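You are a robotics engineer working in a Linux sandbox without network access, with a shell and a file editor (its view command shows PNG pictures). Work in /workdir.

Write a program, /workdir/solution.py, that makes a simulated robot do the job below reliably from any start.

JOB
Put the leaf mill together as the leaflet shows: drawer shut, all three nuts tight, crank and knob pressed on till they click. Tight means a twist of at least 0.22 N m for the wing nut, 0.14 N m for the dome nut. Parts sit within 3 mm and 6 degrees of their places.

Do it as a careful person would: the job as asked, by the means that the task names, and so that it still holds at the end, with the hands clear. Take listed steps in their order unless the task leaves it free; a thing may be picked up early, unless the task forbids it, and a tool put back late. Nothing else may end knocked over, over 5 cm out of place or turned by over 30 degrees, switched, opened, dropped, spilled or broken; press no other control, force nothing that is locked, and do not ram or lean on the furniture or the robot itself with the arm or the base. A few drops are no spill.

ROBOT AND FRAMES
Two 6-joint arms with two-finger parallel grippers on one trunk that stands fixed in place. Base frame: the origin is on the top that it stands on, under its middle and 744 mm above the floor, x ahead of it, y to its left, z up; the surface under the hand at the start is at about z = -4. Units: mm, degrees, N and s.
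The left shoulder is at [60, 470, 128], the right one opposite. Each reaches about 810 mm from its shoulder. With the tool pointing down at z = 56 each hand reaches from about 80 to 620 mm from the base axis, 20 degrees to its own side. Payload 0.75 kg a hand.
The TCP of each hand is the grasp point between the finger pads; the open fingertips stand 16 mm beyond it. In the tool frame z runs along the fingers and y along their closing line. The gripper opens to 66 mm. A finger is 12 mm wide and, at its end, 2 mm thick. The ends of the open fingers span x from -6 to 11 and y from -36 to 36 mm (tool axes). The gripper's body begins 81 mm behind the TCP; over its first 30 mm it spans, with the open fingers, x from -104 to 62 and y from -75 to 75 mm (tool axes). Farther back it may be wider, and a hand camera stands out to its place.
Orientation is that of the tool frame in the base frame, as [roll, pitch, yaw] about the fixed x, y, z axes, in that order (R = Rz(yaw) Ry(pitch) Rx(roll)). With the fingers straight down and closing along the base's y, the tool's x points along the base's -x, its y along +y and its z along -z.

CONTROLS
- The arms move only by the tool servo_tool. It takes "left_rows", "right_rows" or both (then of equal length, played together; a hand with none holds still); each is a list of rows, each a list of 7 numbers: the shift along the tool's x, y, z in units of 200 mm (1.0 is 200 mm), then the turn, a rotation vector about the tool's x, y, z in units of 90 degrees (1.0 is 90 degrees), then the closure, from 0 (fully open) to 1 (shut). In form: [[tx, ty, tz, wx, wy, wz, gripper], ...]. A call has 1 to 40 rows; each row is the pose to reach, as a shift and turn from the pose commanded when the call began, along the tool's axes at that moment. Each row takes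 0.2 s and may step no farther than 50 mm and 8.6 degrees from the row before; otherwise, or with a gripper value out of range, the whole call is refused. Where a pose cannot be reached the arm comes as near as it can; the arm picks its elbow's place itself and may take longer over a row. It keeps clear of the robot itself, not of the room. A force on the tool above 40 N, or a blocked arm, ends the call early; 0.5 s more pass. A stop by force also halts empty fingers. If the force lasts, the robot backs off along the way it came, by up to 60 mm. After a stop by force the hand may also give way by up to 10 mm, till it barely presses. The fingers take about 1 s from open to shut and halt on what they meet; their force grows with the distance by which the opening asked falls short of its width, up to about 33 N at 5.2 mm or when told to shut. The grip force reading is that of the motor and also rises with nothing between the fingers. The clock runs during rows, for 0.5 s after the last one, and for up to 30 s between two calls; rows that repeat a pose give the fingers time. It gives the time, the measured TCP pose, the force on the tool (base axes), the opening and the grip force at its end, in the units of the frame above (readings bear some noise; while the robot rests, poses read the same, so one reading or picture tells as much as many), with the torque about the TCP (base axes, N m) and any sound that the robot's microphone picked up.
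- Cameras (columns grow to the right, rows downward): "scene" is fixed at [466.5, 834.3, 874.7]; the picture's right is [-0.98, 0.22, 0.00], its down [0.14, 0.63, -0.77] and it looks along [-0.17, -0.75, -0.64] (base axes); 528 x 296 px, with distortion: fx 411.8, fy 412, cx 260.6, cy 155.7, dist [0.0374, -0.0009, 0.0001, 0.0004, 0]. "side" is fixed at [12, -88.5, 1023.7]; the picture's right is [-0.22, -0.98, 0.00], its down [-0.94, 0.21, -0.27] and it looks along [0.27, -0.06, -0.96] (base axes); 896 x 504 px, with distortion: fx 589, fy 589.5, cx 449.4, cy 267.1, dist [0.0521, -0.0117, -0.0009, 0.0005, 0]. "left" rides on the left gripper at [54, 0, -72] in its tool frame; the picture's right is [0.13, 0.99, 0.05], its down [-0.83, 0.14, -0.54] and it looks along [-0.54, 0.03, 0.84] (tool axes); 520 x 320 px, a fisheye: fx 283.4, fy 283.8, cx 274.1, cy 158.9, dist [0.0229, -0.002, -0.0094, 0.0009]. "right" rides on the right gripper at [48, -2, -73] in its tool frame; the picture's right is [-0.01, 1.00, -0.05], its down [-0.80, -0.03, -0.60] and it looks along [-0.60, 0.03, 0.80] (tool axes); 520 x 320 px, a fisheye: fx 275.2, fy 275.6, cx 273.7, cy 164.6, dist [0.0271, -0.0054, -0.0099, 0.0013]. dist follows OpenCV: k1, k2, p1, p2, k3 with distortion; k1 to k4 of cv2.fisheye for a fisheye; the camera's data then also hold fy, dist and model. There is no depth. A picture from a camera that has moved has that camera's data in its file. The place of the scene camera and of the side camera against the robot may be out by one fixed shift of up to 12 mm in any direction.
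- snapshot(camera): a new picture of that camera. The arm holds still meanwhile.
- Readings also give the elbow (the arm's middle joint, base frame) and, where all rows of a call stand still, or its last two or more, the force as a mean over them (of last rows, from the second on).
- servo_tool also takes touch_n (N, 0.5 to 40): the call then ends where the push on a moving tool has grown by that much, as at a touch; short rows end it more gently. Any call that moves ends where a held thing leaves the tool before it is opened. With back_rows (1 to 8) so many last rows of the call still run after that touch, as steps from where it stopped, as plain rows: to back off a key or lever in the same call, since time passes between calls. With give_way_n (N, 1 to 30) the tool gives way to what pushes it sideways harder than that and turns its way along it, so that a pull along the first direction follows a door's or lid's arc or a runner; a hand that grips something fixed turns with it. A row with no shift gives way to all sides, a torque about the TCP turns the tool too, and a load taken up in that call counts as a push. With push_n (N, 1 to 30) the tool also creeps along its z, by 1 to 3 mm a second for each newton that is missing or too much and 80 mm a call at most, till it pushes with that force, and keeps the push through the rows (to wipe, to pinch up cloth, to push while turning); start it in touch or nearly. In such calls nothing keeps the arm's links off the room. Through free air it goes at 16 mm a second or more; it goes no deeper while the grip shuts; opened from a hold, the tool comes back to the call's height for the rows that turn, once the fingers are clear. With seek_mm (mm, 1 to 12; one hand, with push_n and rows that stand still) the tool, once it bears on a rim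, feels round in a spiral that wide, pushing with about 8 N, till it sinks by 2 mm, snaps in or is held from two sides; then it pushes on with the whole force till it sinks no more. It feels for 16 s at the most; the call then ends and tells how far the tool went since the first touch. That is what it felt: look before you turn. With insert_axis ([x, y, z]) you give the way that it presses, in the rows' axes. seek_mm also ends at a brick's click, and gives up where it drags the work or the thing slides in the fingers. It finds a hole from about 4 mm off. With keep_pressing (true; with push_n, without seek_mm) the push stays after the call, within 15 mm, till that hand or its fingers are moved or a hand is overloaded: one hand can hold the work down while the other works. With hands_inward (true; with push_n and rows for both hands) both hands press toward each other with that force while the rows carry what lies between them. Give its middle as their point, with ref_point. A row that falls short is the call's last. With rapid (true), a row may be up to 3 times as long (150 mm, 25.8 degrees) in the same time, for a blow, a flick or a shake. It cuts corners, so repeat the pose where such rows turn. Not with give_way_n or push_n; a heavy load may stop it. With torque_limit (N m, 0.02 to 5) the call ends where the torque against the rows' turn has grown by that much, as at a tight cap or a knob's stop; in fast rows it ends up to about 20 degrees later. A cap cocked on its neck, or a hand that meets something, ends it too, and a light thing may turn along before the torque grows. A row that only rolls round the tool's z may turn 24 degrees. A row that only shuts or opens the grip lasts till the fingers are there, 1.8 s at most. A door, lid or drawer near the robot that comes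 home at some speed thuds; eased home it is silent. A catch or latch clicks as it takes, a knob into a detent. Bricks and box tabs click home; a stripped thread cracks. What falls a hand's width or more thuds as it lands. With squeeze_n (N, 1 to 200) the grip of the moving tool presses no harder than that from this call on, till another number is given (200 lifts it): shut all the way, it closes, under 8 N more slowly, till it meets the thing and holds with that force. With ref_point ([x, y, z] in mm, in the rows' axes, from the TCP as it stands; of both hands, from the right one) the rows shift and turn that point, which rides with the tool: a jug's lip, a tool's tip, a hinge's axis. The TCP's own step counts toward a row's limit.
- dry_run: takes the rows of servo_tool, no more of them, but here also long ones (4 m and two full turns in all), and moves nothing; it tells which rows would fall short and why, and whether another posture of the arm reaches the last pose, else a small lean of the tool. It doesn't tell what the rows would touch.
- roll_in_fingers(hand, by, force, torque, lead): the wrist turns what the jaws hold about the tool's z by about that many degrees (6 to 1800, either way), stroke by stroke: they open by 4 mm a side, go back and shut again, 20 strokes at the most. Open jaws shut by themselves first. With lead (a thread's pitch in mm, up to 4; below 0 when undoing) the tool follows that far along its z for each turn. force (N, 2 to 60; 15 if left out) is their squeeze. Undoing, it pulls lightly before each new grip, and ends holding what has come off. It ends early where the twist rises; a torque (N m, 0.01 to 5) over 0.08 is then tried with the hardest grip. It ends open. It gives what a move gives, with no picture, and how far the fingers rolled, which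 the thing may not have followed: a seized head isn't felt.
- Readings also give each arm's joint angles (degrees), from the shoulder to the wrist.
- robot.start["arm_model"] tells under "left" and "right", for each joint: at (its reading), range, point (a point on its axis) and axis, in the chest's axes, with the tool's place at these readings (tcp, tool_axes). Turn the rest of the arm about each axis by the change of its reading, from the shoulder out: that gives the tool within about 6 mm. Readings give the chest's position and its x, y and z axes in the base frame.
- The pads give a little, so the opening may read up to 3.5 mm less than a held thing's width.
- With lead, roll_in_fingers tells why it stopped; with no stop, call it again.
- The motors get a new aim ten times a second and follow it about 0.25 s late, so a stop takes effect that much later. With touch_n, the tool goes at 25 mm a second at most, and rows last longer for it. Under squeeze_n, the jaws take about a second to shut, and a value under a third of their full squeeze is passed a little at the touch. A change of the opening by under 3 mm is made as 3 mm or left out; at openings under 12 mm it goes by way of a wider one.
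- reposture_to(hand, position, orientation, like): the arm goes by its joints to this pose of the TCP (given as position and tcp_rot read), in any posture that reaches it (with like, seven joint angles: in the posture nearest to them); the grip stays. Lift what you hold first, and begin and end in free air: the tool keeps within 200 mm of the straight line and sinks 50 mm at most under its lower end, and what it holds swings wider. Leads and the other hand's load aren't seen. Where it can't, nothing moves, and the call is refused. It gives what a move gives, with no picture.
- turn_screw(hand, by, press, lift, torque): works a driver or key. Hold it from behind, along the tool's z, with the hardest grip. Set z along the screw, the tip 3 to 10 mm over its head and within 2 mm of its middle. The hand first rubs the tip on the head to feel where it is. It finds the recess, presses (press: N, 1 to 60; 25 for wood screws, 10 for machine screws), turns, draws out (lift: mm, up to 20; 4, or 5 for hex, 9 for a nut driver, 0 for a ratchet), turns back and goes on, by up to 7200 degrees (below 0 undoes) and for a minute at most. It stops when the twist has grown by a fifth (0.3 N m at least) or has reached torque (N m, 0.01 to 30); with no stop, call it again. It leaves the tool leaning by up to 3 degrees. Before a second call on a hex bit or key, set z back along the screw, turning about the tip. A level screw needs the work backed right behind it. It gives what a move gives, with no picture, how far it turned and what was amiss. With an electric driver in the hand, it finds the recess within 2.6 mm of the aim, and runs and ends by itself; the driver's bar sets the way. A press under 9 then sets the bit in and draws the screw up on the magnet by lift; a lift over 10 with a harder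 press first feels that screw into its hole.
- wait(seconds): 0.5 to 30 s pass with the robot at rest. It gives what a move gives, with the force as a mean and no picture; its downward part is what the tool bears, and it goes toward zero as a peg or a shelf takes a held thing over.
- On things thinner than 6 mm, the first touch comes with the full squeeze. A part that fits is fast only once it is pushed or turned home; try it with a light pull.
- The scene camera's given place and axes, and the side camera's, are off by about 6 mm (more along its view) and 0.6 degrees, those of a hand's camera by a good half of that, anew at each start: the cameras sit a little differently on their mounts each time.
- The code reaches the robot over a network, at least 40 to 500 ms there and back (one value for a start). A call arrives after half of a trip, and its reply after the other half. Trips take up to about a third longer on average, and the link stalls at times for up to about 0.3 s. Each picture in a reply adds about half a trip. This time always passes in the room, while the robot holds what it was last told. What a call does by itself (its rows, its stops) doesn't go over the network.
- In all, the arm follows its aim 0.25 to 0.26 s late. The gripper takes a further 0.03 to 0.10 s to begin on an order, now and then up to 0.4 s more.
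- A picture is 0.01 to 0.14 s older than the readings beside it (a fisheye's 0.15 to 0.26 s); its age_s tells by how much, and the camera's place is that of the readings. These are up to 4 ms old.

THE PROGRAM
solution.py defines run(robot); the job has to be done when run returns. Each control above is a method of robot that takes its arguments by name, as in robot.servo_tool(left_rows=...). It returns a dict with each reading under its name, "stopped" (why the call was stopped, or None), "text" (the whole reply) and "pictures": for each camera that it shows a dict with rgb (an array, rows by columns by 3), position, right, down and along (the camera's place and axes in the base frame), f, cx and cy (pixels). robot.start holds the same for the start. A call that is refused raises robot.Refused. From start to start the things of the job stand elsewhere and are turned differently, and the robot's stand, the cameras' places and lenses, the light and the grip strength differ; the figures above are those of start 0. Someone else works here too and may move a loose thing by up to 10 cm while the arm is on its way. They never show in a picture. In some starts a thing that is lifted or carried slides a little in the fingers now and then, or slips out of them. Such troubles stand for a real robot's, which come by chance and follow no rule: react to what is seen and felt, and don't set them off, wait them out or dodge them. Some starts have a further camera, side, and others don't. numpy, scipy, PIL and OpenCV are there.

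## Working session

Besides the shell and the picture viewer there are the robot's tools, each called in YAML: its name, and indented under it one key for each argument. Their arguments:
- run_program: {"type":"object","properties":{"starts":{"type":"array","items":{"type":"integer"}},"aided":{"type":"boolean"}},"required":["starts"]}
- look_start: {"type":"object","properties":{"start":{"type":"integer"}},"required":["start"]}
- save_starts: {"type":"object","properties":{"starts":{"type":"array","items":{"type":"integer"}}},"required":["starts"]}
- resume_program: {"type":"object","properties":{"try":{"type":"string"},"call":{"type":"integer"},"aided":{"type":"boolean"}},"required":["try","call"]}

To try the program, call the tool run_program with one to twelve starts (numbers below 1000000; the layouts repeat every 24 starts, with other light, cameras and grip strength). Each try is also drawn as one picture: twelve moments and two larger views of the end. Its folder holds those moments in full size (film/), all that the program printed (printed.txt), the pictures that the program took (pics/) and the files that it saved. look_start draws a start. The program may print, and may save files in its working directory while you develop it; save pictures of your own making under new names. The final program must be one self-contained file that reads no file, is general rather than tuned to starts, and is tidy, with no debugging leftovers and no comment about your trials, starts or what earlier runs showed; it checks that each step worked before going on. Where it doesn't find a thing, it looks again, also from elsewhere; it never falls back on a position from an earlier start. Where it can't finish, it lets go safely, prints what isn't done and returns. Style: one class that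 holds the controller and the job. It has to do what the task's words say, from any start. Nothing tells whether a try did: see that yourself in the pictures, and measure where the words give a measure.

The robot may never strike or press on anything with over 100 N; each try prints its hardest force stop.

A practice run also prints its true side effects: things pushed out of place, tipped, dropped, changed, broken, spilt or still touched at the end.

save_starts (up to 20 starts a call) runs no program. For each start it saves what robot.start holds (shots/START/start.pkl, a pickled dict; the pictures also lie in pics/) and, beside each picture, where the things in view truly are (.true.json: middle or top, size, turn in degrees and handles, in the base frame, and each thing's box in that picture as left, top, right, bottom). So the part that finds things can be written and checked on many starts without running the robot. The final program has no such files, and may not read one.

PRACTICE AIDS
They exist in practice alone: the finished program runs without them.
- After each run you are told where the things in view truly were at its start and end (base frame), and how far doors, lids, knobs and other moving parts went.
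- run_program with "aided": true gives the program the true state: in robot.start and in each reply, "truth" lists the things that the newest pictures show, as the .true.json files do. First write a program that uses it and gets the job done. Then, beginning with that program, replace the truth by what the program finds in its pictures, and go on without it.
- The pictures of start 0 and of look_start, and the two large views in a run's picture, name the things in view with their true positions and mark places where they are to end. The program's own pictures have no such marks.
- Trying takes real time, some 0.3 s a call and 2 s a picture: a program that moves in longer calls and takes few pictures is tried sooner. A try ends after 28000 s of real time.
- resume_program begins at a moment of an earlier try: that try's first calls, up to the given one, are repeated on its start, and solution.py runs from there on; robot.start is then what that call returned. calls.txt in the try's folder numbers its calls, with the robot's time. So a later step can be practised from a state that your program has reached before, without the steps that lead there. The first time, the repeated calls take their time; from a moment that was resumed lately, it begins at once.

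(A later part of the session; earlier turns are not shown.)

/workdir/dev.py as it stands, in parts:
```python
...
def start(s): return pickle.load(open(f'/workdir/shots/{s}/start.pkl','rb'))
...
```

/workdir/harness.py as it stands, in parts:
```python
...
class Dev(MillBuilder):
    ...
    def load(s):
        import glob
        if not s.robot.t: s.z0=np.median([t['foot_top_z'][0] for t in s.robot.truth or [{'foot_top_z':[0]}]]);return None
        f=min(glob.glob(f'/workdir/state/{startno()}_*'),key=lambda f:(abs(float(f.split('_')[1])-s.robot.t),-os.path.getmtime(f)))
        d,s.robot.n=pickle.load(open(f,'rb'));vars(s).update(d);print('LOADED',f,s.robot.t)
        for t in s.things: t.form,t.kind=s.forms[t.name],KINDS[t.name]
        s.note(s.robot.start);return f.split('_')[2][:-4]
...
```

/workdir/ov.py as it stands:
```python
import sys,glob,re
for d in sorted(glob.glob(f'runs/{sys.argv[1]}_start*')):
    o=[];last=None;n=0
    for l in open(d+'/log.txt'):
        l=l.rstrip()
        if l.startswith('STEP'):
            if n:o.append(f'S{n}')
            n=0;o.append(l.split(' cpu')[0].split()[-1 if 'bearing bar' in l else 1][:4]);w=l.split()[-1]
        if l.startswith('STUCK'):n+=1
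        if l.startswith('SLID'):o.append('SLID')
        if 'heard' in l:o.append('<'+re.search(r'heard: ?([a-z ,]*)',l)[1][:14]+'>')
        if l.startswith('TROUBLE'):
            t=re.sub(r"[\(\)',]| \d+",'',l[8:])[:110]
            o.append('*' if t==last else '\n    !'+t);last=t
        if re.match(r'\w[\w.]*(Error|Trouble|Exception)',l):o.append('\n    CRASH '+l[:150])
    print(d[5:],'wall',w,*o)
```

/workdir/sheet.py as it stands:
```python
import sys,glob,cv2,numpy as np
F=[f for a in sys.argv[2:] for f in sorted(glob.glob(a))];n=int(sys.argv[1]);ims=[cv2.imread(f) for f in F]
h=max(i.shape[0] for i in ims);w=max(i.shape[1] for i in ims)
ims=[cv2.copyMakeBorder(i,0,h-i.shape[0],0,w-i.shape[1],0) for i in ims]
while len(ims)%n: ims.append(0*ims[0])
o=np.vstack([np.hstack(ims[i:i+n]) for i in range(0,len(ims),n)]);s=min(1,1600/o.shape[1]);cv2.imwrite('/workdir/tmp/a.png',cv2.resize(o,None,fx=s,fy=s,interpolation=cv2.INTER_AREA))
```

run_program:
  starts: [32,33,34,39,40,41,42,43,44,45,46]
  aided: true

```text
start 32: the program ran to its end; ended at 3969 s after 1552 calls; force stops 1, the hardest at 44 N; side effects: none; picture: runs/042_start32/film.png
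truly, at the start (base frame, mm): powder drawer middle [316.0, 87.0, 14.0], turned -114.0 degrees; foot bearing middle [111.0, -210.0, 3.0], turned -65.0 degrees; spindle middle [513.0, -389.0, 65.0], turned 141.0 degrees; cone burr middle [213.0, -387.0, 4.0], turned -127.0 degrees; ring burr middle [103.0, -334.0, 5.0], turned -56.0 degrees; spacer middle [175.0, 203.0, 5.0], turned -133.0 degrees; spacer middle [97.0, 216.0, 5.0], turned -99.0 degrees; clamp plate middle [421.0, -64.0, 8.0], turned -86.0 degrees; copper hopper middle [467.0, 83.0, 19.0], turned -106.0 degrees; bearing bar middle [384.0, -266.0, 0.0], turned -88.0 degrees; flanged bush middle [289.0, -413.0, -1.0], turned -79.0 degrees; nylon collar middle [324.0, -340.0, -2.0], turned -85.0 degrees; wing nut middle [202.0, 131.0, 2.0], turned -118.0 degrees; wing nut middle [366.0, 144.0, 2.0], turned -60.0 degrees; crank middle [488.0, -293.0, 7.0], turned -79.0 degrees; dome nut middle [224.0, -251.0, 2.0], turned -66.0 degrees
truly, at the end (base frame, mm): powder drawer middle [309.0, -105.0, 25.0], turned -90.0 degrees; foot bearing middle [327.0, -106.0, 59.0], turned -99.0 degrees; spindle middle [328.0, -107.0, 120.0], turned -171.0 degrees; cone burr middle [328.0, -106.0, 83.0], turned 142.0 degrees; ring burr middle [327.0, -106.0, 74.0], turned 169.0 degrees; spacer middle [328.0, -175.0, 74.0], turned -176.0 degrees; spacer middle [327.0, -36.0, 74.0], turned -99.0 degrees; clamp plate middle [328.0, -105.0, 91.0], turned -90.0 degrees; copper hopper middle [329.0, -106.0, 115.0], turned -115.0 degrees; bearing bar middle [328.0, -107.0, 141.0], turned -90.0 degrees; flanged bush middle [328.0, -107.0, 149.0], turned -9.0 degrees; nylon collar middle [329.0, -107.0, 162.0], turned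 -104.0 degrees; wing nut middle [328.0, -175.0, 104.0], turned 1.0 degrees; wing nut middle [327.0, -36.0, 104.0], turned 13.0 degrees; crank middle [329.0, -145.0, 182.0], turned -90.0 degrees; dome nut middle [329.0, -108.0, 188.0], turned -99.0 degrees

start 33: the program ran to its end; ended at 3298 s after 1604 calls; force stops 0; side effects: none; picture: runs/042_start33/film.png
truly, at the start (base frame, mm): powder drawer middle [226.0, 60.0, 17.0], turned -86.0 degrees; foot bearing middle [221.0, -132.0, 6.0], turned -108.0 degrees; spindle middle [487.0, -464.0, 73.0], turned -110.0 degrees; cone burr middle [184.0, -315.0, 7.0], turned -80.0 degrees; ring burr middle [309.0, -461.0, 8.0], turned -103.0 degrees; spacer middle [311.0, 104.0, 8.0], turned -96.0 degrees; spacer middle [350.0, 259.0, 8.0], turned -81.0 degrees; clamp plate middle [457.0, -141.0, 10.0], turned 105.0 degrees; copper hopper middle [520.0, 95.0, 23.0], turned -69.0 degrees; bearing bar middle [463.0, -294.0, 2.0], turned -95.0 degrees; flanged bush middle [351.0, -296.0, 2.0], turned -82.0 degrees; nylon collar middle [243.0, -309.0, 0.0], turned -57.0 degrees; wing nut middle [412.0, 98.0, 5.0], turned -138.0 degrees; wing nut middle [315.0, 163.0, 5.0], turned -76.0 degrees; crank middle [508.0, -295.0, 10.0], turned -86.0 degrees; dome nut middle [237.0, -366.0, 4.0], turned -80.0 degrees
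truly, at the end (base frame, mm): powder drawer middle [325.0, -120.0, 30.0], turned -89.0 degrees; foot bearing middle [346.0, -119.0, 67.0], turned -128.0 degrees; spindle middle [346.0, -120.0, 135.0], turned -67.0 degrees; cone burr middle [346.0, -120.0, 93.0], turned 159.0 degrees; ring burr middle [345.0, -120.0, 84.0], turned -27.0 degrees; spacer middle [346.0, -196.0, 84.0], turned -138.0 degrees; spacer middle [343.0, -43.0, 84.0], turned -134.0 degrees; clamp plate middle [345.0, -120.0, 102.0], turned 91.0 degrees; copper hopper middle [344.0, -119.0, 128.0], turned -122.0 degrees; bearing bar middle [346.0, -120.0, 157.0], turned -87.0 degrees; flanged bush middle [346.0, -120.0, 166.0], turned -30.0 degrees; nylon collar middle [346.0, -121.0, 180.0], turned -38.0 degrees; wing nut middle [347.0, -196.0, 117.0], turned -134.0 degrees; wing nut middle [344.0, -43.0, 117.0], turned -123.0 degrees; crank middle [346.0, -162.0, 202.0], turned -90.0 degrees; dome nut middle [346.0, -122.0, 209.0], turned 130.0 degrees

start 34: the program ran to its end; ended at 3321 s after 1560 calls; force stops 1, the hardest at 40 N; side effects: none; picture: runs/042_start34/film.png
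truly, at the start (base frame, mm): powder drawer middle [157.0, -17.0, 14.0], turned -103.0 degrees; foot bearing middle [147.0, -137.0, 4.0], turned -112.0 degrees; spindle middle [474.0, -413.0, 67.0], turned 19.0 degrees; cone burr middle [231.0, -393.0, 5.0], turned -106.0 degrees; ring burr middle [177.0, -309.0, 6.0], turned -74.0 degrees; spacer middle [222.0, 74.0, 6.0], turned -57.0 degrees; spacer middle [259.0, 201.0, 6.0], turned -89.0 degrees; clamp plate middle [476.0, -31.0, 9.0], turned 110.0 degrees; copper hopper middle [393.0, 109.0, 19.0], turned -75.0 degrees; bearing bar middle [386.0, -295.0, 0.0], turned -97.0 degrees; flanged bush middle [244.0, 107.0, -1.0], turned -83.0 degrees; nylon collar middle [283.0, -321.0, -2.0], turned -86.0 degrees; wing nut middle [265.0, -243.0, 2.0], turned 90.0 degrees; wing nut middle [421.0, 201.0, 2.0], turned -61.0 degrees; crank middle [470.0, -308.0, 8.0], turned -41.0 degrees; dome nut middle [244.0, -332.0, 2.0], turned -65.0 degrees
truly, at the end (base frame, mm): powder drawer middle [318.0, -118.0, 26.0], turned -89.0 degrees; foot bearing middle [336.0, -118.0, 61.0], turned -142.0 degrees; spindle middle [337.0, -119.0, 124.0], turned 72.0 degrees; cone burr middle [336.0, -118.0, 85.0], turned 166.0 degrees; ring burr middle [336.0, -118.0, 76.0], turned -179.0 degrees; spacer middle [337.0, -190.0, 76.0], turned -87.0 degrees; spacer middle [336.0, -47.0, 76.0], turned -120.0 degrees; clamp plate middle [336.0, -117.0, 94.0], turned 91.0 degrees; copper hopper middle [336.0, -117.0, 118.0], turned -150.0 degrees; bearing bar middle [338.0, -118.0, 145.0], turned -90.0 degrees; flanged bush middle [337.0, -118.0, 153.0], turned -86.0 degrees; nylon collar middle [338.0, -118.0, 166.0], turned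 -86.0 degrees; wing nut middle [337.0, -190.0, 108.0], turned -114.0 degrees; wing nut middle [336.0, -46.0, 108.0], turned -104.0 degrees; crank middle [337.0, -157.0, 188.0], turned -91.0 degrees; dome nut middle [338.0, -119.0, 194.0], turned 132.0 degrees

start 39: the program ran to its end; ended at 3614 s after 1607 calls; force stops 0; side effects: none; picture: runs/042_start39/film.png
truly, at the start (base frame, mm): powder drawer middle [216.0, 17.0, 22.0], turned -119.0 degrees; foot bearing middle [320.0, -330.0, 11.0], turned -80.0 degrees; spindle middle [475.0, -445.0, 77.0], turned -70.0 degrees; cone burr middle [166.0, -356.0, 12.0], turned -111.0 degrees; ring burr middle [73.0, -316.0, 13.0], turned -87.0 degrees; spacer middle [133.0, 155.0, 13.0], turned -122.0 degrees; spacer middle [351.0, 76.0, 13.0], turned -113.0 degrees; clamp plate middle [437.0, -91.0, 15.0], turned 60.0 degrees; copper hopper middle [458.0, 67.0, 28.0], turned -106.0 degrees; bearing bar middle [366.0, -319.0, 7.0], turned -91.0 degrees; flanged bush middle [269.0, -388.0, 7.0], turned -94.0 degrees; nylon collar middle [185.0, -194.0, 5.0], turned -111.0 degrees; wing nut middle [299.0, 120.0, 10.0], turned -100.0 degrees; wing nut middle [338.0, 128.0, 10.0], turned -103.0 degrees; crank middle [450.0, -294.0, 15.0], turned -93.0 degrees; dome nut middle [206.0, -420.0, 10.0], turned -88.0 degrees
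truly, at the end (base frame, mm): powder drawer middle [300.0, -134.0, 34.0], turned -95.0 degrees; foot bearing middle [319.0, -136.0, 73.0], turned -68.0 degrees; spindle middle [308.0, -141.0, 137.0], turned -26.0 degrees; cone burr middle [315.0, -138.0, 97.0], turned 18.0 degrees; ring burr middle [319.0, -136.0, 87.0], turned 131.0 degrees; spacer middle [326.0, -61.0, 87.0], turned 130.0 degrees; spacer middle [313.0, -211.0, 87.0], turned -151.0 degrees; clamp plate middle [333.0, -52.0, 82.0], turned 103.0 degrees; copper hopper middle [458.0, 67.0, 28.0], turned -106.0 degrees; bearing bar middle [366.0, -319.0, 7.0], turned -91.0 degrees; flanged bush middle [269.0, -388.0, 7.0], turned -94.0 degrees; nylon collar middle [188.0, -204.0, 5.0], turned -110.0 degrees; wing nut middle [299.0, 120.0, 10.0], turned -100.0 degrees; wing nut middle [338.0, 128.0, 10.0], turned -103.0 degrees; crank middle [450.0, -294.0, 15.0], turned -93.0 degrees; dome nut middle [206.0, -420.0, 10.0], turned -88.0 degrees

start 40: the program ran to its end; ended at 2278 s after 1083 calls; force stops 0; side effects: mill bar was dropped, not set down; picture: runs/042_start40/film.png
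truly, at the start (base frame, mm): powder drawer middle [225.0, 113.0, 22.0], turned -78.0 degrees; foot bearing middle [216.0, -101.0, 10.0], turned -138.0 degrees; spindle middle [416.0, -424.0, 80.0], turned -8.0 degrees; cone burr middle [159.0, -191.0, 11.0], turned -89.0 degrees; ring burr middle [92.0, -301.0, 12.0], turned -118.0 degrees; spacer middle [338.0, 232.0, 12.0], turned -118.0 degrees; spacer middle [229.0, 252.0, 12.0], turned -102.0 degrees; clamp plate middle [448.0, -15.0, 14.0], turned 88.0 degrees; copper hopper middle [412.0, 159.0, 28.0], turned -117.0 degrees; bearing bar middle [391.0, -228.0, 6.0], turned -112.0 degrees; flanged bush middle [232.0, -334.0, 5.0], turned -91.0 degrees; nylon collar middle [309.0, -256.0, 4.0], turned -73.0 degrees; wing nut middle [189.0, 194.0, 9.0], turned -96.0 degrees; wing nut middle [280.0, 228.0, 9.0], turned -115.0 degrees; crank middle [433.0, -309.0, 14.0], turned -78.0 degrees; dome nut middle [206.0, -300.0, 8.0], turned -100.0 degrees
truly, at the end (base frame, mm): powder drawer middle [295.0, -96.0, 35.0], turned -92.0 degrees; foot bearing middle [317.0, -97.0, 74.0], turned -94.0 degrees; spindle middle [317.0, -97.0, 143.0], turned 34.0 degrees; cone burr middle [317.0, -96.0, 100.0], turned -167.0 degrees; ring burr middle [316.0, -96.0, 91.0], turned 104.0 degrees; spacer middle [313.0, -176.0, 91.0], turned -151.0 degrees; spacer middle [319.0, -18.0, 91.0], turned -134.0 degrees; clamp plate middle [316.0, -98.0, 110.0], turned 87.0 degrees; copper hopper middle [316.0, -97.0, 137.0], turned -133.0 degrees; bearing bar middle [373.0, -312.0, 10.0], turned -77.0 degrees; flanged bush middle [232.0, -334.0, 5.0], turned -91.0 degrees; nylon collar middle [309.0, -256.0, 4.0], turned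 -73.0 degrees; wing nut middle [313.0, -176.0, 125.0], turned 78.0 degrees; wing nut middle [320.0, -18.0, 125.0], turned 100.0 degrees; crank middle [433.0, -309.0, 14.0], turned -78.0 degrees; dome nut middle [206.0, -300.0, 8.0], turned -100.0 degrees

start 41: the program ran to its end; ended at 3102 s after 1395 calls; force stops 0; side effects: none; picture: runs/042_start41/film.png
truly, at the start (base frame, mm): powder drawer middle [247.0, 55.0, 16.0], turned -74.0 degrees; foot bearing middle [218.0, -140.0, 6.0], turned -39.0 degrees; spindle middle [539.0, -392.0, 71.0], turned -121.0 degrees; cone burr middle [273.0, -311.0, 7.0], turned -40.0 degrees; ring burr middle [335.0, -379.0, 8.0], turned -111.0 degrees; spacer middle [191.0, 193.0, 8.0], turned -60.0 degrees; spacer middle [122.0, 239.0, 8.0], turned -107.0 degrees; clamp plate middle [468.0, -26.0, 10.0], turned 79.0 degrees; copper hopper middle [432.0, 139.0, 22.0], turned -47.0 degrees; bearing bar middle [430.0, -274.0, 2.0], turned -76.0 degrees; flanged bush middle [297.0, -232.0, 1.0], turned -46.0 degrees; nylon collar middle [291.0, -177.0, 0.0], turned -91.0 degrees; wing nut middle [293.0, 192.0, 4.0], turned -111.0 degrees; wing nut middle [356.0, 212.0, 4.0], turned -87.0 degrees; crank middle [501.0, -211.0, 10.0], turned -82.0 degrees; dome nut middle [372.0, -429.0, 4.0], turned -57.0 degrees
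truly, at the end (base frame, mm): powder drawer middle [340.0, -102.0, 28.0], turned -85.0 degrees; foot bearing middle [359.0, -101.0, 65.0], turned -51.0 degrees; spindle middle [360.0, -102.0, 131.0], turned -71.0 degrees; cone burr middle [360.0, -100.0, 90.0], turned 10.0 degrees; ring burr middle [359.0, -101.0, 81.0], turned -47.0 degrees; spacer middle [366.0, -175.0, 81.0], turned -69.0 degrees; spacer middle [352.0, -26.0, 81.0], turned -118.0 degrees; clamp plate middle [359.0, -100.0, 99.0], turned 95.0 degrees; copper hopper middle [359.0, -100.0, 125.0], turned -71.0 degrees; bearing bar middle [361.0, -101.0, 153.0], turned -85.0 degrees; flanged bush middle [360.0, -102.0, 162.0], turned 134.0 degrees; nylon collar middle [360.0, -102.0, 175.0], turned 130.0 degrees; wing nut middle [366.0, -175.0, 114.0], turned -135.0 degrees; wing nut middle [353.0, -26.0, 114.0], turned -129.0 degrees; crank middle [365.0, -142.0, 197.0], turned -84.0 degrees; dome nut middle [361.0, -103.0, 204.0], turned -164.0 degrees

start 42: the program ran to its end; ended at 3515 s after 1538 calls; force stops 1, the hardest at 41 N; side effects: none; picture: runs/042_start42/film.png
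truly, at the start (base frame, mm): powder drawer middle [170.0, -21.0, 15.0], turned -80.0 degrees; foot bearing middle [52.0, -165.0, 5.0], turned -77.0 degrees; spindle middle [434.0, -476.0, 66.0], turned -144.0 degrees; cone burr middle [294.0, 191.0, 6.0], turned -88.0 degrees; ring burr middle [70.0, -332.0, 7.0], turned -122.0 degrees; spacer middle [166.0, 66.0, 7.0], turned -68.0 degrees; spacer middle [190.0, 144.0, 7.0], turned -94.0 degrees; clamp plate middle [410.0, -113.0, 9.0], turned 114.0 degrees; copper hopper middle [437.0, 91.0, 20.0], turned -89.0 degrees; bearing bar middle [285.0, -364.0, 1.0], turned -127.0 degrees; flanged bush middle [246.0, -306.0, 1.0], turned -121.0 degrees; nylon collar middle [206.0, -297.0, -1.0], turned -54.0 degrees; wing nut middle [361.0, 55.0, 3.0], turned -102.0 degrees; wing nut middle [154.0, -229.0, 3.0], turned -128.0 degrees; crank middle [374.0, -359.0, 8.0], turned -132.0 degrees; dome nut middle [171.0, -397.0, 3.0], turned -99.0 degrees
truly, at the end (base frame, mm): powder drawer middle [268.0, -165.0, 26.0], turned -97.0 degrees; foot bearing middle [286.0, -166.0, 60.0], turned 113.0 degrees; spindle middle [287.0, -168.0, 122.0], turned -85.0 degrees; cone burr middle [286.0, -167.0, 84.0], turned 21.0 degrees; ring burr middle [286.0, -166.0, 75.0], turned 82.0 degrees; spacer middle [279.0, -236.0, 75.0], turned -90.0 degrees; spacer middle [295.0, -97.0, 75.0], turned 166.0 degrees; clamp plate middle [286.0, -166.0, 92.0], turned 84.0 degrees; copper hopper middle [285.0, -166.0, 116.0], turned -122.0 degrees; bearing bar middle [287.0, -167.0, 142.0], turned -98.0 degrees; flanged bush middle [287.0, -168.0, 150.0], turned -133.0 degrees; nylon collar middle [287.0, -168.0, 163.0], turned -83.0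 degrees; wing nut middle [294.0, -98.0, 106.0], turned 97.0 degrees; wing nut middle [278.0, -236.0, 106.0], turned -74.0 degrees; crank middle [282.0, -205.0, 183.0], turned -97.0 degrees; dome nut middle [287.0, -169.0, 190.0], turned 146.0 degrees

start 43: the program ran to its end; ended at 3098 s after 1450 calls; force stops 8, the hardest at 51 N; side effects: the hand isn't clear of mill plate; picture: runs/042_start43/film.png
truly, at the start (base frame, mm): powder drawer middle [208.0, 32.0, 23.0], turned -77.0 degrees; foot bearing middle [160.0, 178.0, 12.0], turned -134.0 degrees; spindle middle [435.0, -477.0, 80.0], turned -39.0 degrees; cone burr middle [91.0, -234.0, 13.0], turned -142.0 degrees; ring burr middle [215.0, -448.0, 14.0], turned -109.0 degrees; spacer middle [387.0, 146.0, 14.0], turned -100.0 degrees; spacer middle [168.0, -287.0, 14.0], turned -77.0 degrees; clamp plate middle [432.0, -153.0, 16.0], turned 75.0 degrees; copper hopper middle [474.0, 107.0, 29.0], turned -124.0 degrees; bearing bar middle [381.0, -324.0, 8.0], turned -103.0 degrees; flanged bush middle [307.0, -331.0, 7.0], turned -92.0 degrees; nylon collar middle [171.0, -348.0, 6.0], turned -99.0 degrees; wing nut middle [320.0, 141.0, 10.0], turned -90.0 degrees; wing nut middle [349.0, 64.0, 10.0], turned -115.0 degrees; crank middle [449.0, -348.0, 16.0], turned -88.0 degrees; dome nut middle [210.0, -329.0, 10.0], turned -99.0 degrees
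truly, at the end (base frame, mm): powder drawer middle [299.0, -140.0, 36.0], turned -95.0 degrees; foot bearing middle [320.0, -141.0, 74.0], turned -154.0 degrees; spindle middle [321.0, -143.0, 141.0], turned 14.0 degrees; cone burr middle [320.0, -142.0, 99.0], turned 153.0 degrees; ring burr middle [320.0, -142.0, 90.0], turned -172.0 degrees; spacer middle [327.0, -66.0, 90.0], turned -135.0 degrees; spacer middle [311.0, -218.0, 90.0], turned -99.0 degrees; clamp plate middle [320.0, -141.0, 109.0], turned -96.0 degrees; copper hopper middle [319.0, -141.0, 135.0], turned -145.0 degrees; bearing bar middle [321.0, -143.0, 164.0], turned -104.0 degrees; flanged bush middle [321.0, -144.0, 173.0], turned -33.0 degrees; nylon collar middle [321.0, -144.0, 187.0], turned -70.0 degrees; wing nut middle [327.0, -65.0, 123.0], turned 26.0 degrees; wing nut middle [312.0, -218.0, 123.0], turned 71.0 degrees; crank middle [317.0, -186.0, 208.0], turned -96.0 degrees; dome nut middle [321.0, -146.0, 216.0], turned -51.0 degrees

start 44: the program ran to its end; ended at 2929 s after 1199 calls; force stops 0; side effects: none; picture: runs/042_start44/film.png
truly, at the start (base frame, mm): powder drawer middle [209.0, 73.0, 22.0], turned -107.0 degrees; foot bearing middle [134.0, -184.0, 10.0], turned -114.0 degrees; spindle middle [529.0, -402.0, 80.0], turned -109.0 degrees; cone burr middle [206.0, -188.0, 11.0], turned -93.0 degrees; ring burr middle [138.0, -322.0, 12.0], turned -90.0 degrees; spacer middle [308.0, 95.0, 12.0], turned -79.0 degrees; spacer middle [129.0, 193.0, 12.0], turned -55.0 degrees; clamp plate middle [432.0, -30.0, 14.0], turned -80.0 degrees; copper hopper middle [402.0, 135.0, 28.0], turned -108.0 degrees; bearing bar middle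 [356.0, -283.0, 6.0], turned -63.0 degrees; flanged bush middle [212.0, -102.0, 5.0], turned -42.0 degrees; nylon collar middle [268.0, -285.0, 4.0], turned -71.0 degrees; wing nut middle [304.0, 226.0, 9.0], turned -91.0 degrees; wing nut middle [287.0, 154.0, 9.0], turned -108.0 degrees; crank middle [461.0, -268.0, 14.0], turned -109.0 degrees; dome nut middle [222.0, -341.0, 8.0], turned -77.0 degrees
truly, at the end (base frame, mm): powder drawer middle [300.0, -94.0, 34.0], turned -92.0 degrees; foot bearing middle [321.0, -95.0, 74.0], turned -141.0 degrees; spindle middle [321.0, -95.0, 143.0], turned -45.0 degrees; cone burr middle [321.0, -95.0, 100.0], turned -124.0 degrees; ring burr middle [320.0, -95.0, 91.0], turned 44.0 degrees; spacer middle [319.0, -175.0, 91.0], turned -127.0 degrees; spacer middle [323.0, -16.0, 91.0], turned -72.0 degrees; clamp plate middle [321.0, -96.0, 110.0], turned 89.0 degrees; copper hopper middle [321.0, -95.0, 137.0], turned -107.0 degrees; bearing bar middle [356.0, -283.0, 6.0], turned -63.0 degrees; flanged bush middle [356.0, -283.0, 15.0], turned -115.0 degrees; nylon collar middle [268.0, -285.0, 4.0], turned -71.0 degrees; wing nut middle [323.0, -16.0, 125.0], turned -37.0 degrees; wing nut middle [319.0, -174.0, 125.0], turned -57.0 degrees; crank middle [461.0, -268.0, 14.0], turned -109.0 degrees; dome nut middle [222.0, -341.0, 8.0], turned -77.0 degrees

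start 45: the program ran to its end; ended at 5 s after 3 calls; force stops 3, the hardest at 58 N; side effects: none; picture: runs/042_start45/film.png
truly, at the start (base frame, mm): powder drawer middle [204.0, -16.0, 21.0], turned -86.0 degrees; foot bearing middle [143.0, -219.0, 11.0], turned -109.0 degrees; spindle middle [314.0, -520.0, 72.0], turned 171.0 degrees; cone burr middle [184.0, -344.0, 12.0], turned -99.0 degrees; ring burr middle [72.0, -330.0, 13.0], turned -137.0 degrees; spacer middle [261.0, 129.0, 13.0], turned -103.0 degrees; spacer middle [342.0, 208.0, 13.0], turned -138.0 degrees; clamp plate middle [442.0, -125.0, 16.0], turned -91.0 degrees; copper hopper middle [473.0, 73.0, 26.0], turned -95.0 degrees; bearing bar middle [337.0, -329.0, 7.0], turned -93.0 degrees; flanged bush middle [397.0, -167.0, 7.0], turned -74.0 degrees; nylon collar middle [175.0, -266.0, 5.0], turned -77.0 degrees; wing nut middle [205.0, 85.0, 9.0], turned -57.0 degrees; wing nut middle [339.0, 150.0, 9.0], turned -81.0 degrees; crank middle [445.0, -280.0, 14.0], turned -67.0 degrees; dome nut middle [275.0, -398.0, 9.0], turned -106.0 degrees
truly, at the end (base frame, mm): powder drawer middle [204.0, -16.0, 21.0], turned -86.0 degrees; foot bearing middle [143.0, -219.0, 11.0], turned -109.0 degrees; spindle middle [314.0, -520.0, 72.0], turned 171.0 degrees; cone burr middle [184.0, -344.0, 12.0], turned -99.0 degrees; ring burr middle [72.0, -330.0, 13.0], turned -137.0 degrees; spacer middle [261.0, 129.0, 13.0], turned -103.0 degrees; spacer middle [342.0, 208.0, 13.0], turned -138.0 degrees; clamp plate middle [442.0, -125.0, 16.0], turned -91.0 degrees; copper hopper middle [473.0, 73.0, 26.0], turned -95.0 degrees; bearing bar middle [337.0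, -329.0, 7.0], turned -93.0 degrees; flanged bush middle [397.0, -167.0, 7.0], turned -74.0 degrees; nylon collar middle [175.0, -266.0, 5.0], turned -77.0 degrees; wing nut middle [205.0, 85.0, 9.0], turned -57.0 degrees; wing nut middle [339.0, 150.0, 9.0], turned -81.0 degrees; crank middle [445.0, -280.0, 14.0], turned -67.0 degrees; dome nut middle [275.0, -398.0, 9.0], turned -106.0 degrees

start 46: the program ran to its end; ended at 3470 s after 1532 calls; force stops 0; side effects: none; picture: runs/042_start46/film.png
truly, at the start (base frame, mm): powder drawer middle [163.0, -4.0, 18.0], turned -85.0 degrees; foot bearing middle [355.0, -438.0, 8.0], turned -112.0 degrees; spindle middle [518.0, -326.0, 71.0], turned 149.0 degrees; cone burr middle [256.0, -318.0, 9.0], turned -113.0 degrees; ring burr middle [171.0, -350.0, 10.0], turned -45.0 degrees; spacer middle [192.0, 225.0, 10.0], turned -58.0 degrees; spacer middle [119.0, 209.0, 10.0], turned -46.0 degrees; clamp plate middle [417.0, -123.0, 13.0], turned 82.0 degrees; copper hopper middle [419.0, 48.0, 24.0], turned -86.0 degrees; bearing bar middle [376.0, -286.0, 4.0], turned -114.0 degrees; flanged bush middle [244.0, -191.0, 4.0], turned -96.0 degrees; nylon collar middle [178.0, -212.0, 2.0], turned -79.0 degrees; wing nut middle [288.0, 110.0, 7.0], turned -88.0 degrees; wing nut middle [443.0, 159.0, 7.0], turned -107.0 degrees; crank middle [442.0, -308.0, 12.0], turned -73.0 degrees; dome nut middle [283.0, -381.0, 6.0], turned -135.0 degrees
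truly, at the end (base frame, mm): powder drawer middle [301.0, -78.0, 30.0], turned -91.0 degrees; foot bearing middle [319.0, -79.0, 65.0], turned -66.0 degrees; spindle middle [320.0, -80.0, 128.0], turned 161.0 degrees; cone burr middle [320.0, -79.0, 89.0], turned -68.0 degrees; ring burr middle [319.0, -79.0, 80.0], turned 90.0 degrees; spacer middle [320.0, -8.0, 80.0], turned -90.0 degrees; spacer middle [319.0, -150.0, 80.0], turned -75.0 degrees; clamp plate middle [319.0, -79.0, 97.0], turned 89.0 degrees; copper hopper middle [319.0, -78.0, 122.0], turned -42.0 degrees; bearing bar middle [320.0, -80.0, 149.0], turned -91.0 degrees; flanged bush middle [320.0, -80.0, 157.0], turned 98.0 degrees; nylon collar middle [320.0, -80.0, 170.0], turned -140.0 degrees; wing nut middle [318.0, -150.0, 111.0], turned -130.0 degrees; wing nut middle [320.0, -8.0, 111.0], turned -135.0 degrees; crank middle [320.0, -118.0, 190.0], turned -90.0 degrees; dome nut middle [320.0, -81.0, 197.0], turned 115.0 degrees
```

```bash
cd /workdir; sort -k2 -n tmp/mem.log | tail -1; python ov.py 042 | cut -c1-220; sed -E 's/ +/ /g' runs/042_start45/log.txt | head -5 | cut -c1-300
```

```text
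03:43 2665
042_start32 wall 3701 foun draw foot spin cone S1 ring spac 
    !the spacer isnt where it was [mount bring prepare move_aside take grip] spac S1 clam S6 wing S1 wing hopp bar S1 flan S3 nylo S1 cran <snap> dome knob <snap> end
042_start33 wall 3484 foun draw foot S1 spin S36 cone S2 ring spac 
    !the spacer isnt where it was [mount bring prepare move_aside take grip] spac clam S4 wing wing hopp bar flan S1 nylo cran <snap> 
    !the crank isnt home [mount] S1 dome S7 knob <snap> end
042_start34 wall 3309 foun draw foot S1 spin cone S3 ring spac spac clam S2 wing 
    !the wing nut isnt where it was [fit_wing_nut bring prepare move_aside take grip] S1 wing hopp bar flan nylo cran <snap> S1 dome <thud> 
    !the hand was stopped on its way [fit_dome_nut bring travel] 
    !the dome nut isnt where it was [let_go check_load] 
    !the dome nut isnt between the fingers [fit_dome_nut prepare move_aside take grip] knob <snap> S1 end
042_start39 wall 1218 foun draw <thud> 
    !the hand was stopped on its way [fit_drawer insert_drawer travel] 
    !the drawer isnt where it was [let_go check_load] 
    !the drawer doesnt go in [fit_drawer insert_drawer] S23 foot spin cone ring spac spac S1 clam <thud> 
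    !the hand was stopped on its way [mount bring prepare move_aside set_down travel] 
    !the clamp plate isnt where it was [let_go check_load] 
    !the clamp plate isnt found [find_again] * * * * * * 
    CRASH lib.Trouble: the clamp plate isn't found
042_start40 wall 1800 foun draw 
    !the cone burr isnt where it was [fit_drawer insert_drawer check_place] foot spin cone 
    !the cone burr isnt where it was [mount bring take check_load] ring spac S1 spac clam S7 wing S4 wing hopp bar <thud> 
    !the hand was stopped on its way [mount bring prepare move_aside set_down travel] 
    !the bearing bar isnt where it was [let_go check_load] 
    !the bearing bar cant be brought within reach [mount bring prepare move_aside] * * * * * * 
    CRASH lib.Trouble: the bearing bar can't be brought within reach
042_start41 wall 2861 foun draw foot spin cone ring spac S1 spac clam wing wing hopp bar flan nylo cran <snap> S1 dome knob <snap> end
042_start42 wall 3216 foun draw foot 
    !the foot bearing isnt where it was [mount bring take grip] <thud> 
    !the hand was stopped on its way [mount bring travel] 
    !the foot bearing isnt where it was [let_go check_load] 
    !the foot bearing isnt home [mount] spin cone S2 ring spac spac clam wing wing hopp bar flan S2 nylo S1 cran <snap> dome knob <snap> end
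042_start43 wall 2843 foun draw S6 foot S1 spin S1 cone S2 ring spac 
    !the wing nut isnt where it was [mount bring prepare move_aside check_place] S1 spac S1 clam wing wing hopp bar flan S1 nylo cran <snap> S1 dome knob 
    !the hand was stopped on its way [fit_knob bring travel] 
    !the knob isnt where it was [let_go check_load] 
    !the hand was stopped on its way [fit_knob bring prepare move_aside take grip travel] * * * * * * 
    CRASH lib.Trouble: the hand was stopped on its way
042_start44 wall 2362 foun draw 
    !the bearing bar isnt where it was [fit_drawer insert_drawer move_aside check_place] foot spin cone ring spac spac clam S14 wing wing hopp bar 
    !the bearing bar cant be brought within reach [mount bring prepare move_aside] * * * * * * * * 
    CRASH lib.Trouble: the bearing bar can't be brought within reach
042_start45 wall 0 foun 
    !the hand met something [find_things survey swing] * * 
    CRASH lib.Trouble: the hand met something
042_start46 wall 3268 foun draw foot S1 spin cone ring spac 
    !the hand was stopped on its way [mount bring prepare move_aside set_down travel] 
    !the spacer isnt where it was [let_go check_load] S4 spac clam wing wing hopp bar flan nylo S1 cran 
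    !the hand was stopped on its way [mount bring travel] 
    !the crank isnt where it was [let_go check_load] <snap> S1 dome knob <snap> end
STEP found cpu 2 wall 0
 #1 3s l 19 [363.1, 493.1, 245.6] [-180.0, -15.0, 163.4] F [0.0, 0.5, 3.0] Tz -0.15 o 66.0 0.0 ['stopped in row 4 (left hand): the force on the tool passed its limit at 58 N (the readings are from after the stop); the commanded pose is now the measured one']
TROUBLE the hand met something [('find_things', 1211), ('survey', 1127), ('swing', 1019)]
 #2 4s l 19 [367.0, 492.3, 245.3] [-178.4, -17.6, 157.9] F [-1.2, -0.4, 3.6] Tz -0.07 o 66.0 0.0 ['stopped in row 4 (left hand): the force on the tool passed its limit at 48 N (the readings are from after the stop); the commanded pose is now the measured one']
TROUBLE the hand met something [('find_things', 1211), ('survey', 1127), ('swing', 1019)]
```

```bash
cd /workdir
for s in 34 39 40 42 43 46; do echo "== $s"; awk '/^STEP/{st=$2} /left the tool/&&st!="wing"{print st,$1,$5,$6,$7; n=12} n>0&&/^likely|^TROUBLE the.*(found|reach)/{print "   ",$0;n-=3}' runs/042_start$s/log.txt | sed -E 's/ +/ /g' | cut -c1-120; done; python sheet.py 1 runs/042_start45/film/$(ls runs/042_start45/film | tail -1)
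```

```text
== 34
dome #1163 [305.5, -220.6, 262.7]
 likely dome nut 0.37[ 379. -254.]90 0.36[ 392. -253.]108
 likely dome nut 0.10[ 383. -249.]90 0.07[ 392. -254.]108
 likely dome nut 0.53[ 405. -282.]90 0.25[ 405. -282.]108
 likely dome nut 0.43[ 405. -282.]90 0.18[ 410. -276.]0
== 39
drawer #152 [185.3, -101.3, 125.7]
 likely drawer 0.08[ 161. -151.]0 -0.44[ 200. -195.]90
 likely drawer 0.01[ 163. -150.]0 -0.03[ 232. -120.]0
clamp #682 [256.5, -57.8, 242.9]
 likely clamp plate -0.61[ 380. -147.]90 -0.63[ 431. -100.]90
 likely clamp plate -0.43[364. -54.]90 -0.47[ 393. -144.]90
 likely clamp plate -0.97[310. 27.]90 -0.67[338. 22.]90
 likely clamp plate -0.46[372. -51.]90 -0.52[352. -37.]90
== 40
cone #309 [164.0, -282.3, 54.3]
 likely cone burr 0.49[ 167. -278.]0 -0.37[ 332. -358.]108
 likely cone burr 0.36[ 167. -278.]0 -0.42[ 143. -319.]108
bearing #1031 [377.7, -265.0, 207.2]
 likely bearing bar 0.44[ 386. -310.]90 0.08[ 388. -321.]90
 likely bearing bar 0.55[ 386. -310.]90 0.12[ 390. -325.]90
 TROUBLE the bearing bar can't be brought within reach [('mount', 1631), ('bring', 1560), ('prepare', 1486), ('move_asid
 TROUBLE the bearing bar can't be brought within reach [('mount', 1631), ('bring', 1560), ('prepare', 1486), ('move_asid
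== 42
foot #210 [151.3, -194.9, 119.1]
 likely foot bearing 0.65[ 113. -216.]0 0.57[ 113. -216.]180
 likely foot bearing 0.47[ 113. -216.]0 0.43[ 113. -216.]180
== 43
knob #1373 [284.2, -413.6, 135.5]
 likely knob 0.48[ 252. -423.]79 -0.35[ 125. -539.]79
 likely knob 0.36[ 253. -423.]79 -0.20[ 253. -400.]180
== 46
spacer #409 [210.4, 92.6, 57.6]
 likely spacer 0.73[208. 171.]0 -0.22[221. 158.]90
 likely spacer 0.73[209. 171.]0 -0.23[214. 183.]90
crank #1167 [431.3, -269.7, 88.5]
 likely crank 0.46[ 431. -264.]0 -0.00[ 431. -264.]166
 likely crank 0.48[ 431. -264.]0 -0.01[ 431. -264.]161
```

View /workdir/runs/042_start45/film.png

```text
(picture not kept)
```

```bash
cd /workdir; grep -A12 '^LOOKOUTS' src/*.py | cut -d- -f2- | cut -c1-200; grep '^PARKED' -A1 src/*.py; python - <<'E'
import pickle,numpy as np,cv2
for s in range(24):
    st=pickle.load(open(f'shots/{s}/start.pkl','rb'));print(s,np.round(st['left_position']).astype(int).tolist(),np.round(st['right_position']).astype(int).tolist(),end='; ')
st=pickle.load(open(f'shots/21/start.pkl','rb'));P=st['pictures'];print(P.keys(),st['left_tcp_rot'])
ims=[cv2.resize(np.asarray(P[k]['rgb'],np.uint8),(780,450)) for k in P if k!='right']
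cv2.imwrite('tmp/a.png',np.hstack(ims[-2:])[...,::-1])
E
head -5 runs/042_start45/calls.txt | cut -c1-200; grep -h '#1 ' runs/*_start21/log.txt | cut -c1-150 | head -3
```

```text
src/b_calib.py:LOOKOUTS = {
    "left": [(405, 100, 220, -50, 0, 8), (330, 20, 215, -110, -5, -8), (200, -10, 210, -10, -12, 6),
             (150, 70, 260, -75, -14, -8), (210, 170, 200, -160, -15, 10), (300, 160, 265, -40, -13, -5),
             (400, 160, 200, 45, -20, -10), (440, 240, 230, -105, -17, 8), (290, 210, 200, 30, -10, 12),
             (130, 190, 215, -10, -10, -8), (220, 290, 230, -130, -16, -6), (340, 300, 250, -45, -10, 10),
             (300, 400, 280, -20, 0, 0)],
    "right": [(480, -480, 230, -20, -18, 5), (480, -360, 260, -85, -10, -8), (360, -500, 215, 80, -20, -6),
              (300, -470, 235, -80, -12, 8), (260, -400, 200, 140, -8, -6), (230, -330, 215, -100, -10, 10),
              (340, -370, 270, 10, -15, 0), (440, -290, 210, 110, -15, 8), (450, -190, 225, 25, -12, -8),
              (310, -250, 200, -40, -16, 10), (170, -270, 230, 140, -12, -10), (150, -180, 200, 40, -14, 8),
              (170, -70, 215, 0, -6, -8), (270, -140, 265, 65, -12, 0), (390, -70, 220, 130, -10, 6),
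              (300, -20, 205, -45, -14, -10), (290, -190, 205, 160, -18, 10)]}
PARKED = {"left": pose((300, 400, 280), hand_axes(-20)), "right": pose((300, -470, 270), hand_axes(10))}
src/b_calib.py:PARKED = {"left": pose((300, 400, 280), hand_axes(-20)), "right": pose((300, -470, 270), hand_axes(10))}
src/b_calib.py-CALIBRATION_ROUNDS = ((22, (10, 6, 4, 2, 2, 1)), (6, (2, 1, 0.5)), (3, (0.5, 0.4, 0.3)))
0 [286, 33, 260] [411, -426, 261]; 1 [300, 471, 314] [270, -228, 320]; 2 [396, 469, 250] [403, -437, 256]; 3 [396, 469, 285] [304, -345, 290]; 4 [396, 470, 280] [268, -387, 286]; 5 [300, 470, 308] [271, -228, 312]; 6 [286, 37, 259] [328, -324, 261]; 7 [343, 82, 262] [334, -251, 263]; 8 [288, 23, 253] [320, -331, 296]; 9 [283, 54, 262] [405, -355, 263]; 10 [396, 470, 290] [322, -409, 296]; 11 [300, 470, 324] [339, -449, 342]; 12 [300, 470, 325] [300, -470, 321]; 13 [397, 470, 284] [389, -446, 290]; 14 [300, 470, 313] [318, -445, 318]; 15 [396, 470, 263] [329, -430, 268]; 16 [337, 104, 268] [291, -200, 303]; 17 [347, 66, 259] [329, -258, 290]; 18 [286, 38, 279] [340, -243, 256]; 19 [300, 470, 324] [328, -496, 345]; 20 [281, 64, 267] [277, -220, 327]; 21 [300, 470, 322] [350, -391, 327]; 22 [396, 470, 300] [296, -296, 304]; 23 [300, 470, 325] [312, -278, 335]; dict_keys(['scene', 'right', 'left', 'side']) [-179.9, -0.8, 180.0]
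1 2.6 s servo_tool
2 3.8 s servo_tool
3 5.1 s servo_tool
  #1 6s l 19  [405.8, 101.4, 217.7] [-172.2, 0.0, 130.0] F [-0.8, 1.3, -0.5] Tz -0.02 o 66.1 0.0 
```

View /workdir/tmp/a.png

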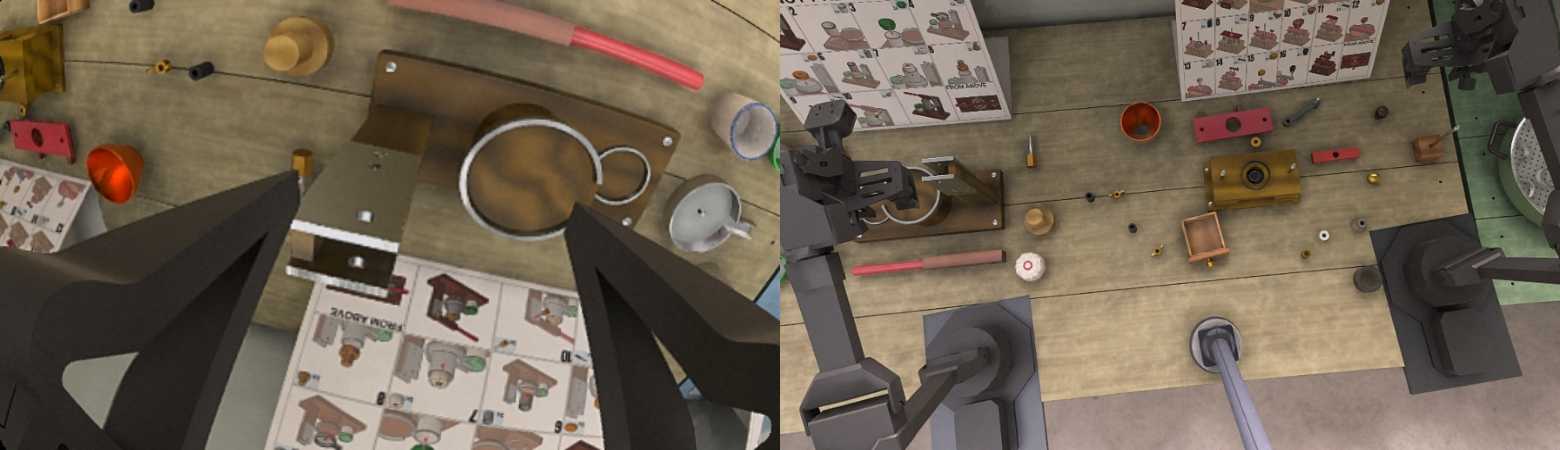

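```bash
cd /workdir; python - <<'E'
import pickle,numpy as np,cv2
ims=[]
def pr(P,pts):
    R=np.array([P['right'],P['down'],P['along']]);l=(np.array(pts,float)-P['position'])@R.T
    return (l[:,:2]/l[:,2:]*P['f']+[P['cx'],P['cy']])
for s in range(24):
    st=pickle.load(open(f'shots/{s}/start.pkl','rb'));P=st['pictures'].get('side')
    if not P: continue
    im=np.ascontiguousarray(P['rgb'],np.uint8)
    for y in (300,400): cv2.polylines(im,[pr(P,[(0,y,-5),(600,y,-5)]).astype(np.int32)],False,(0,255,255))
    c=pr(P,[(330,400,0)])[0].astype(int);x0=max(0,c[0]-190);y0=max(0,c[1]-160)
    im=cv2.resize(im[y0:y0+320,x0:x0+320],(260,260));cv2.putText(im,str(s),(3,250),0,.6,(255,255,0),2);ims.append(im)
while len(ims)%6: ims.append(0*ims[0])
cv2.imwrite('tmp/a.png',np.vstack([np.hstack(ims[i:i+6]) for i in range(0,len(ims),6)])[...,::-1])
E
```

```text
(no output)
```

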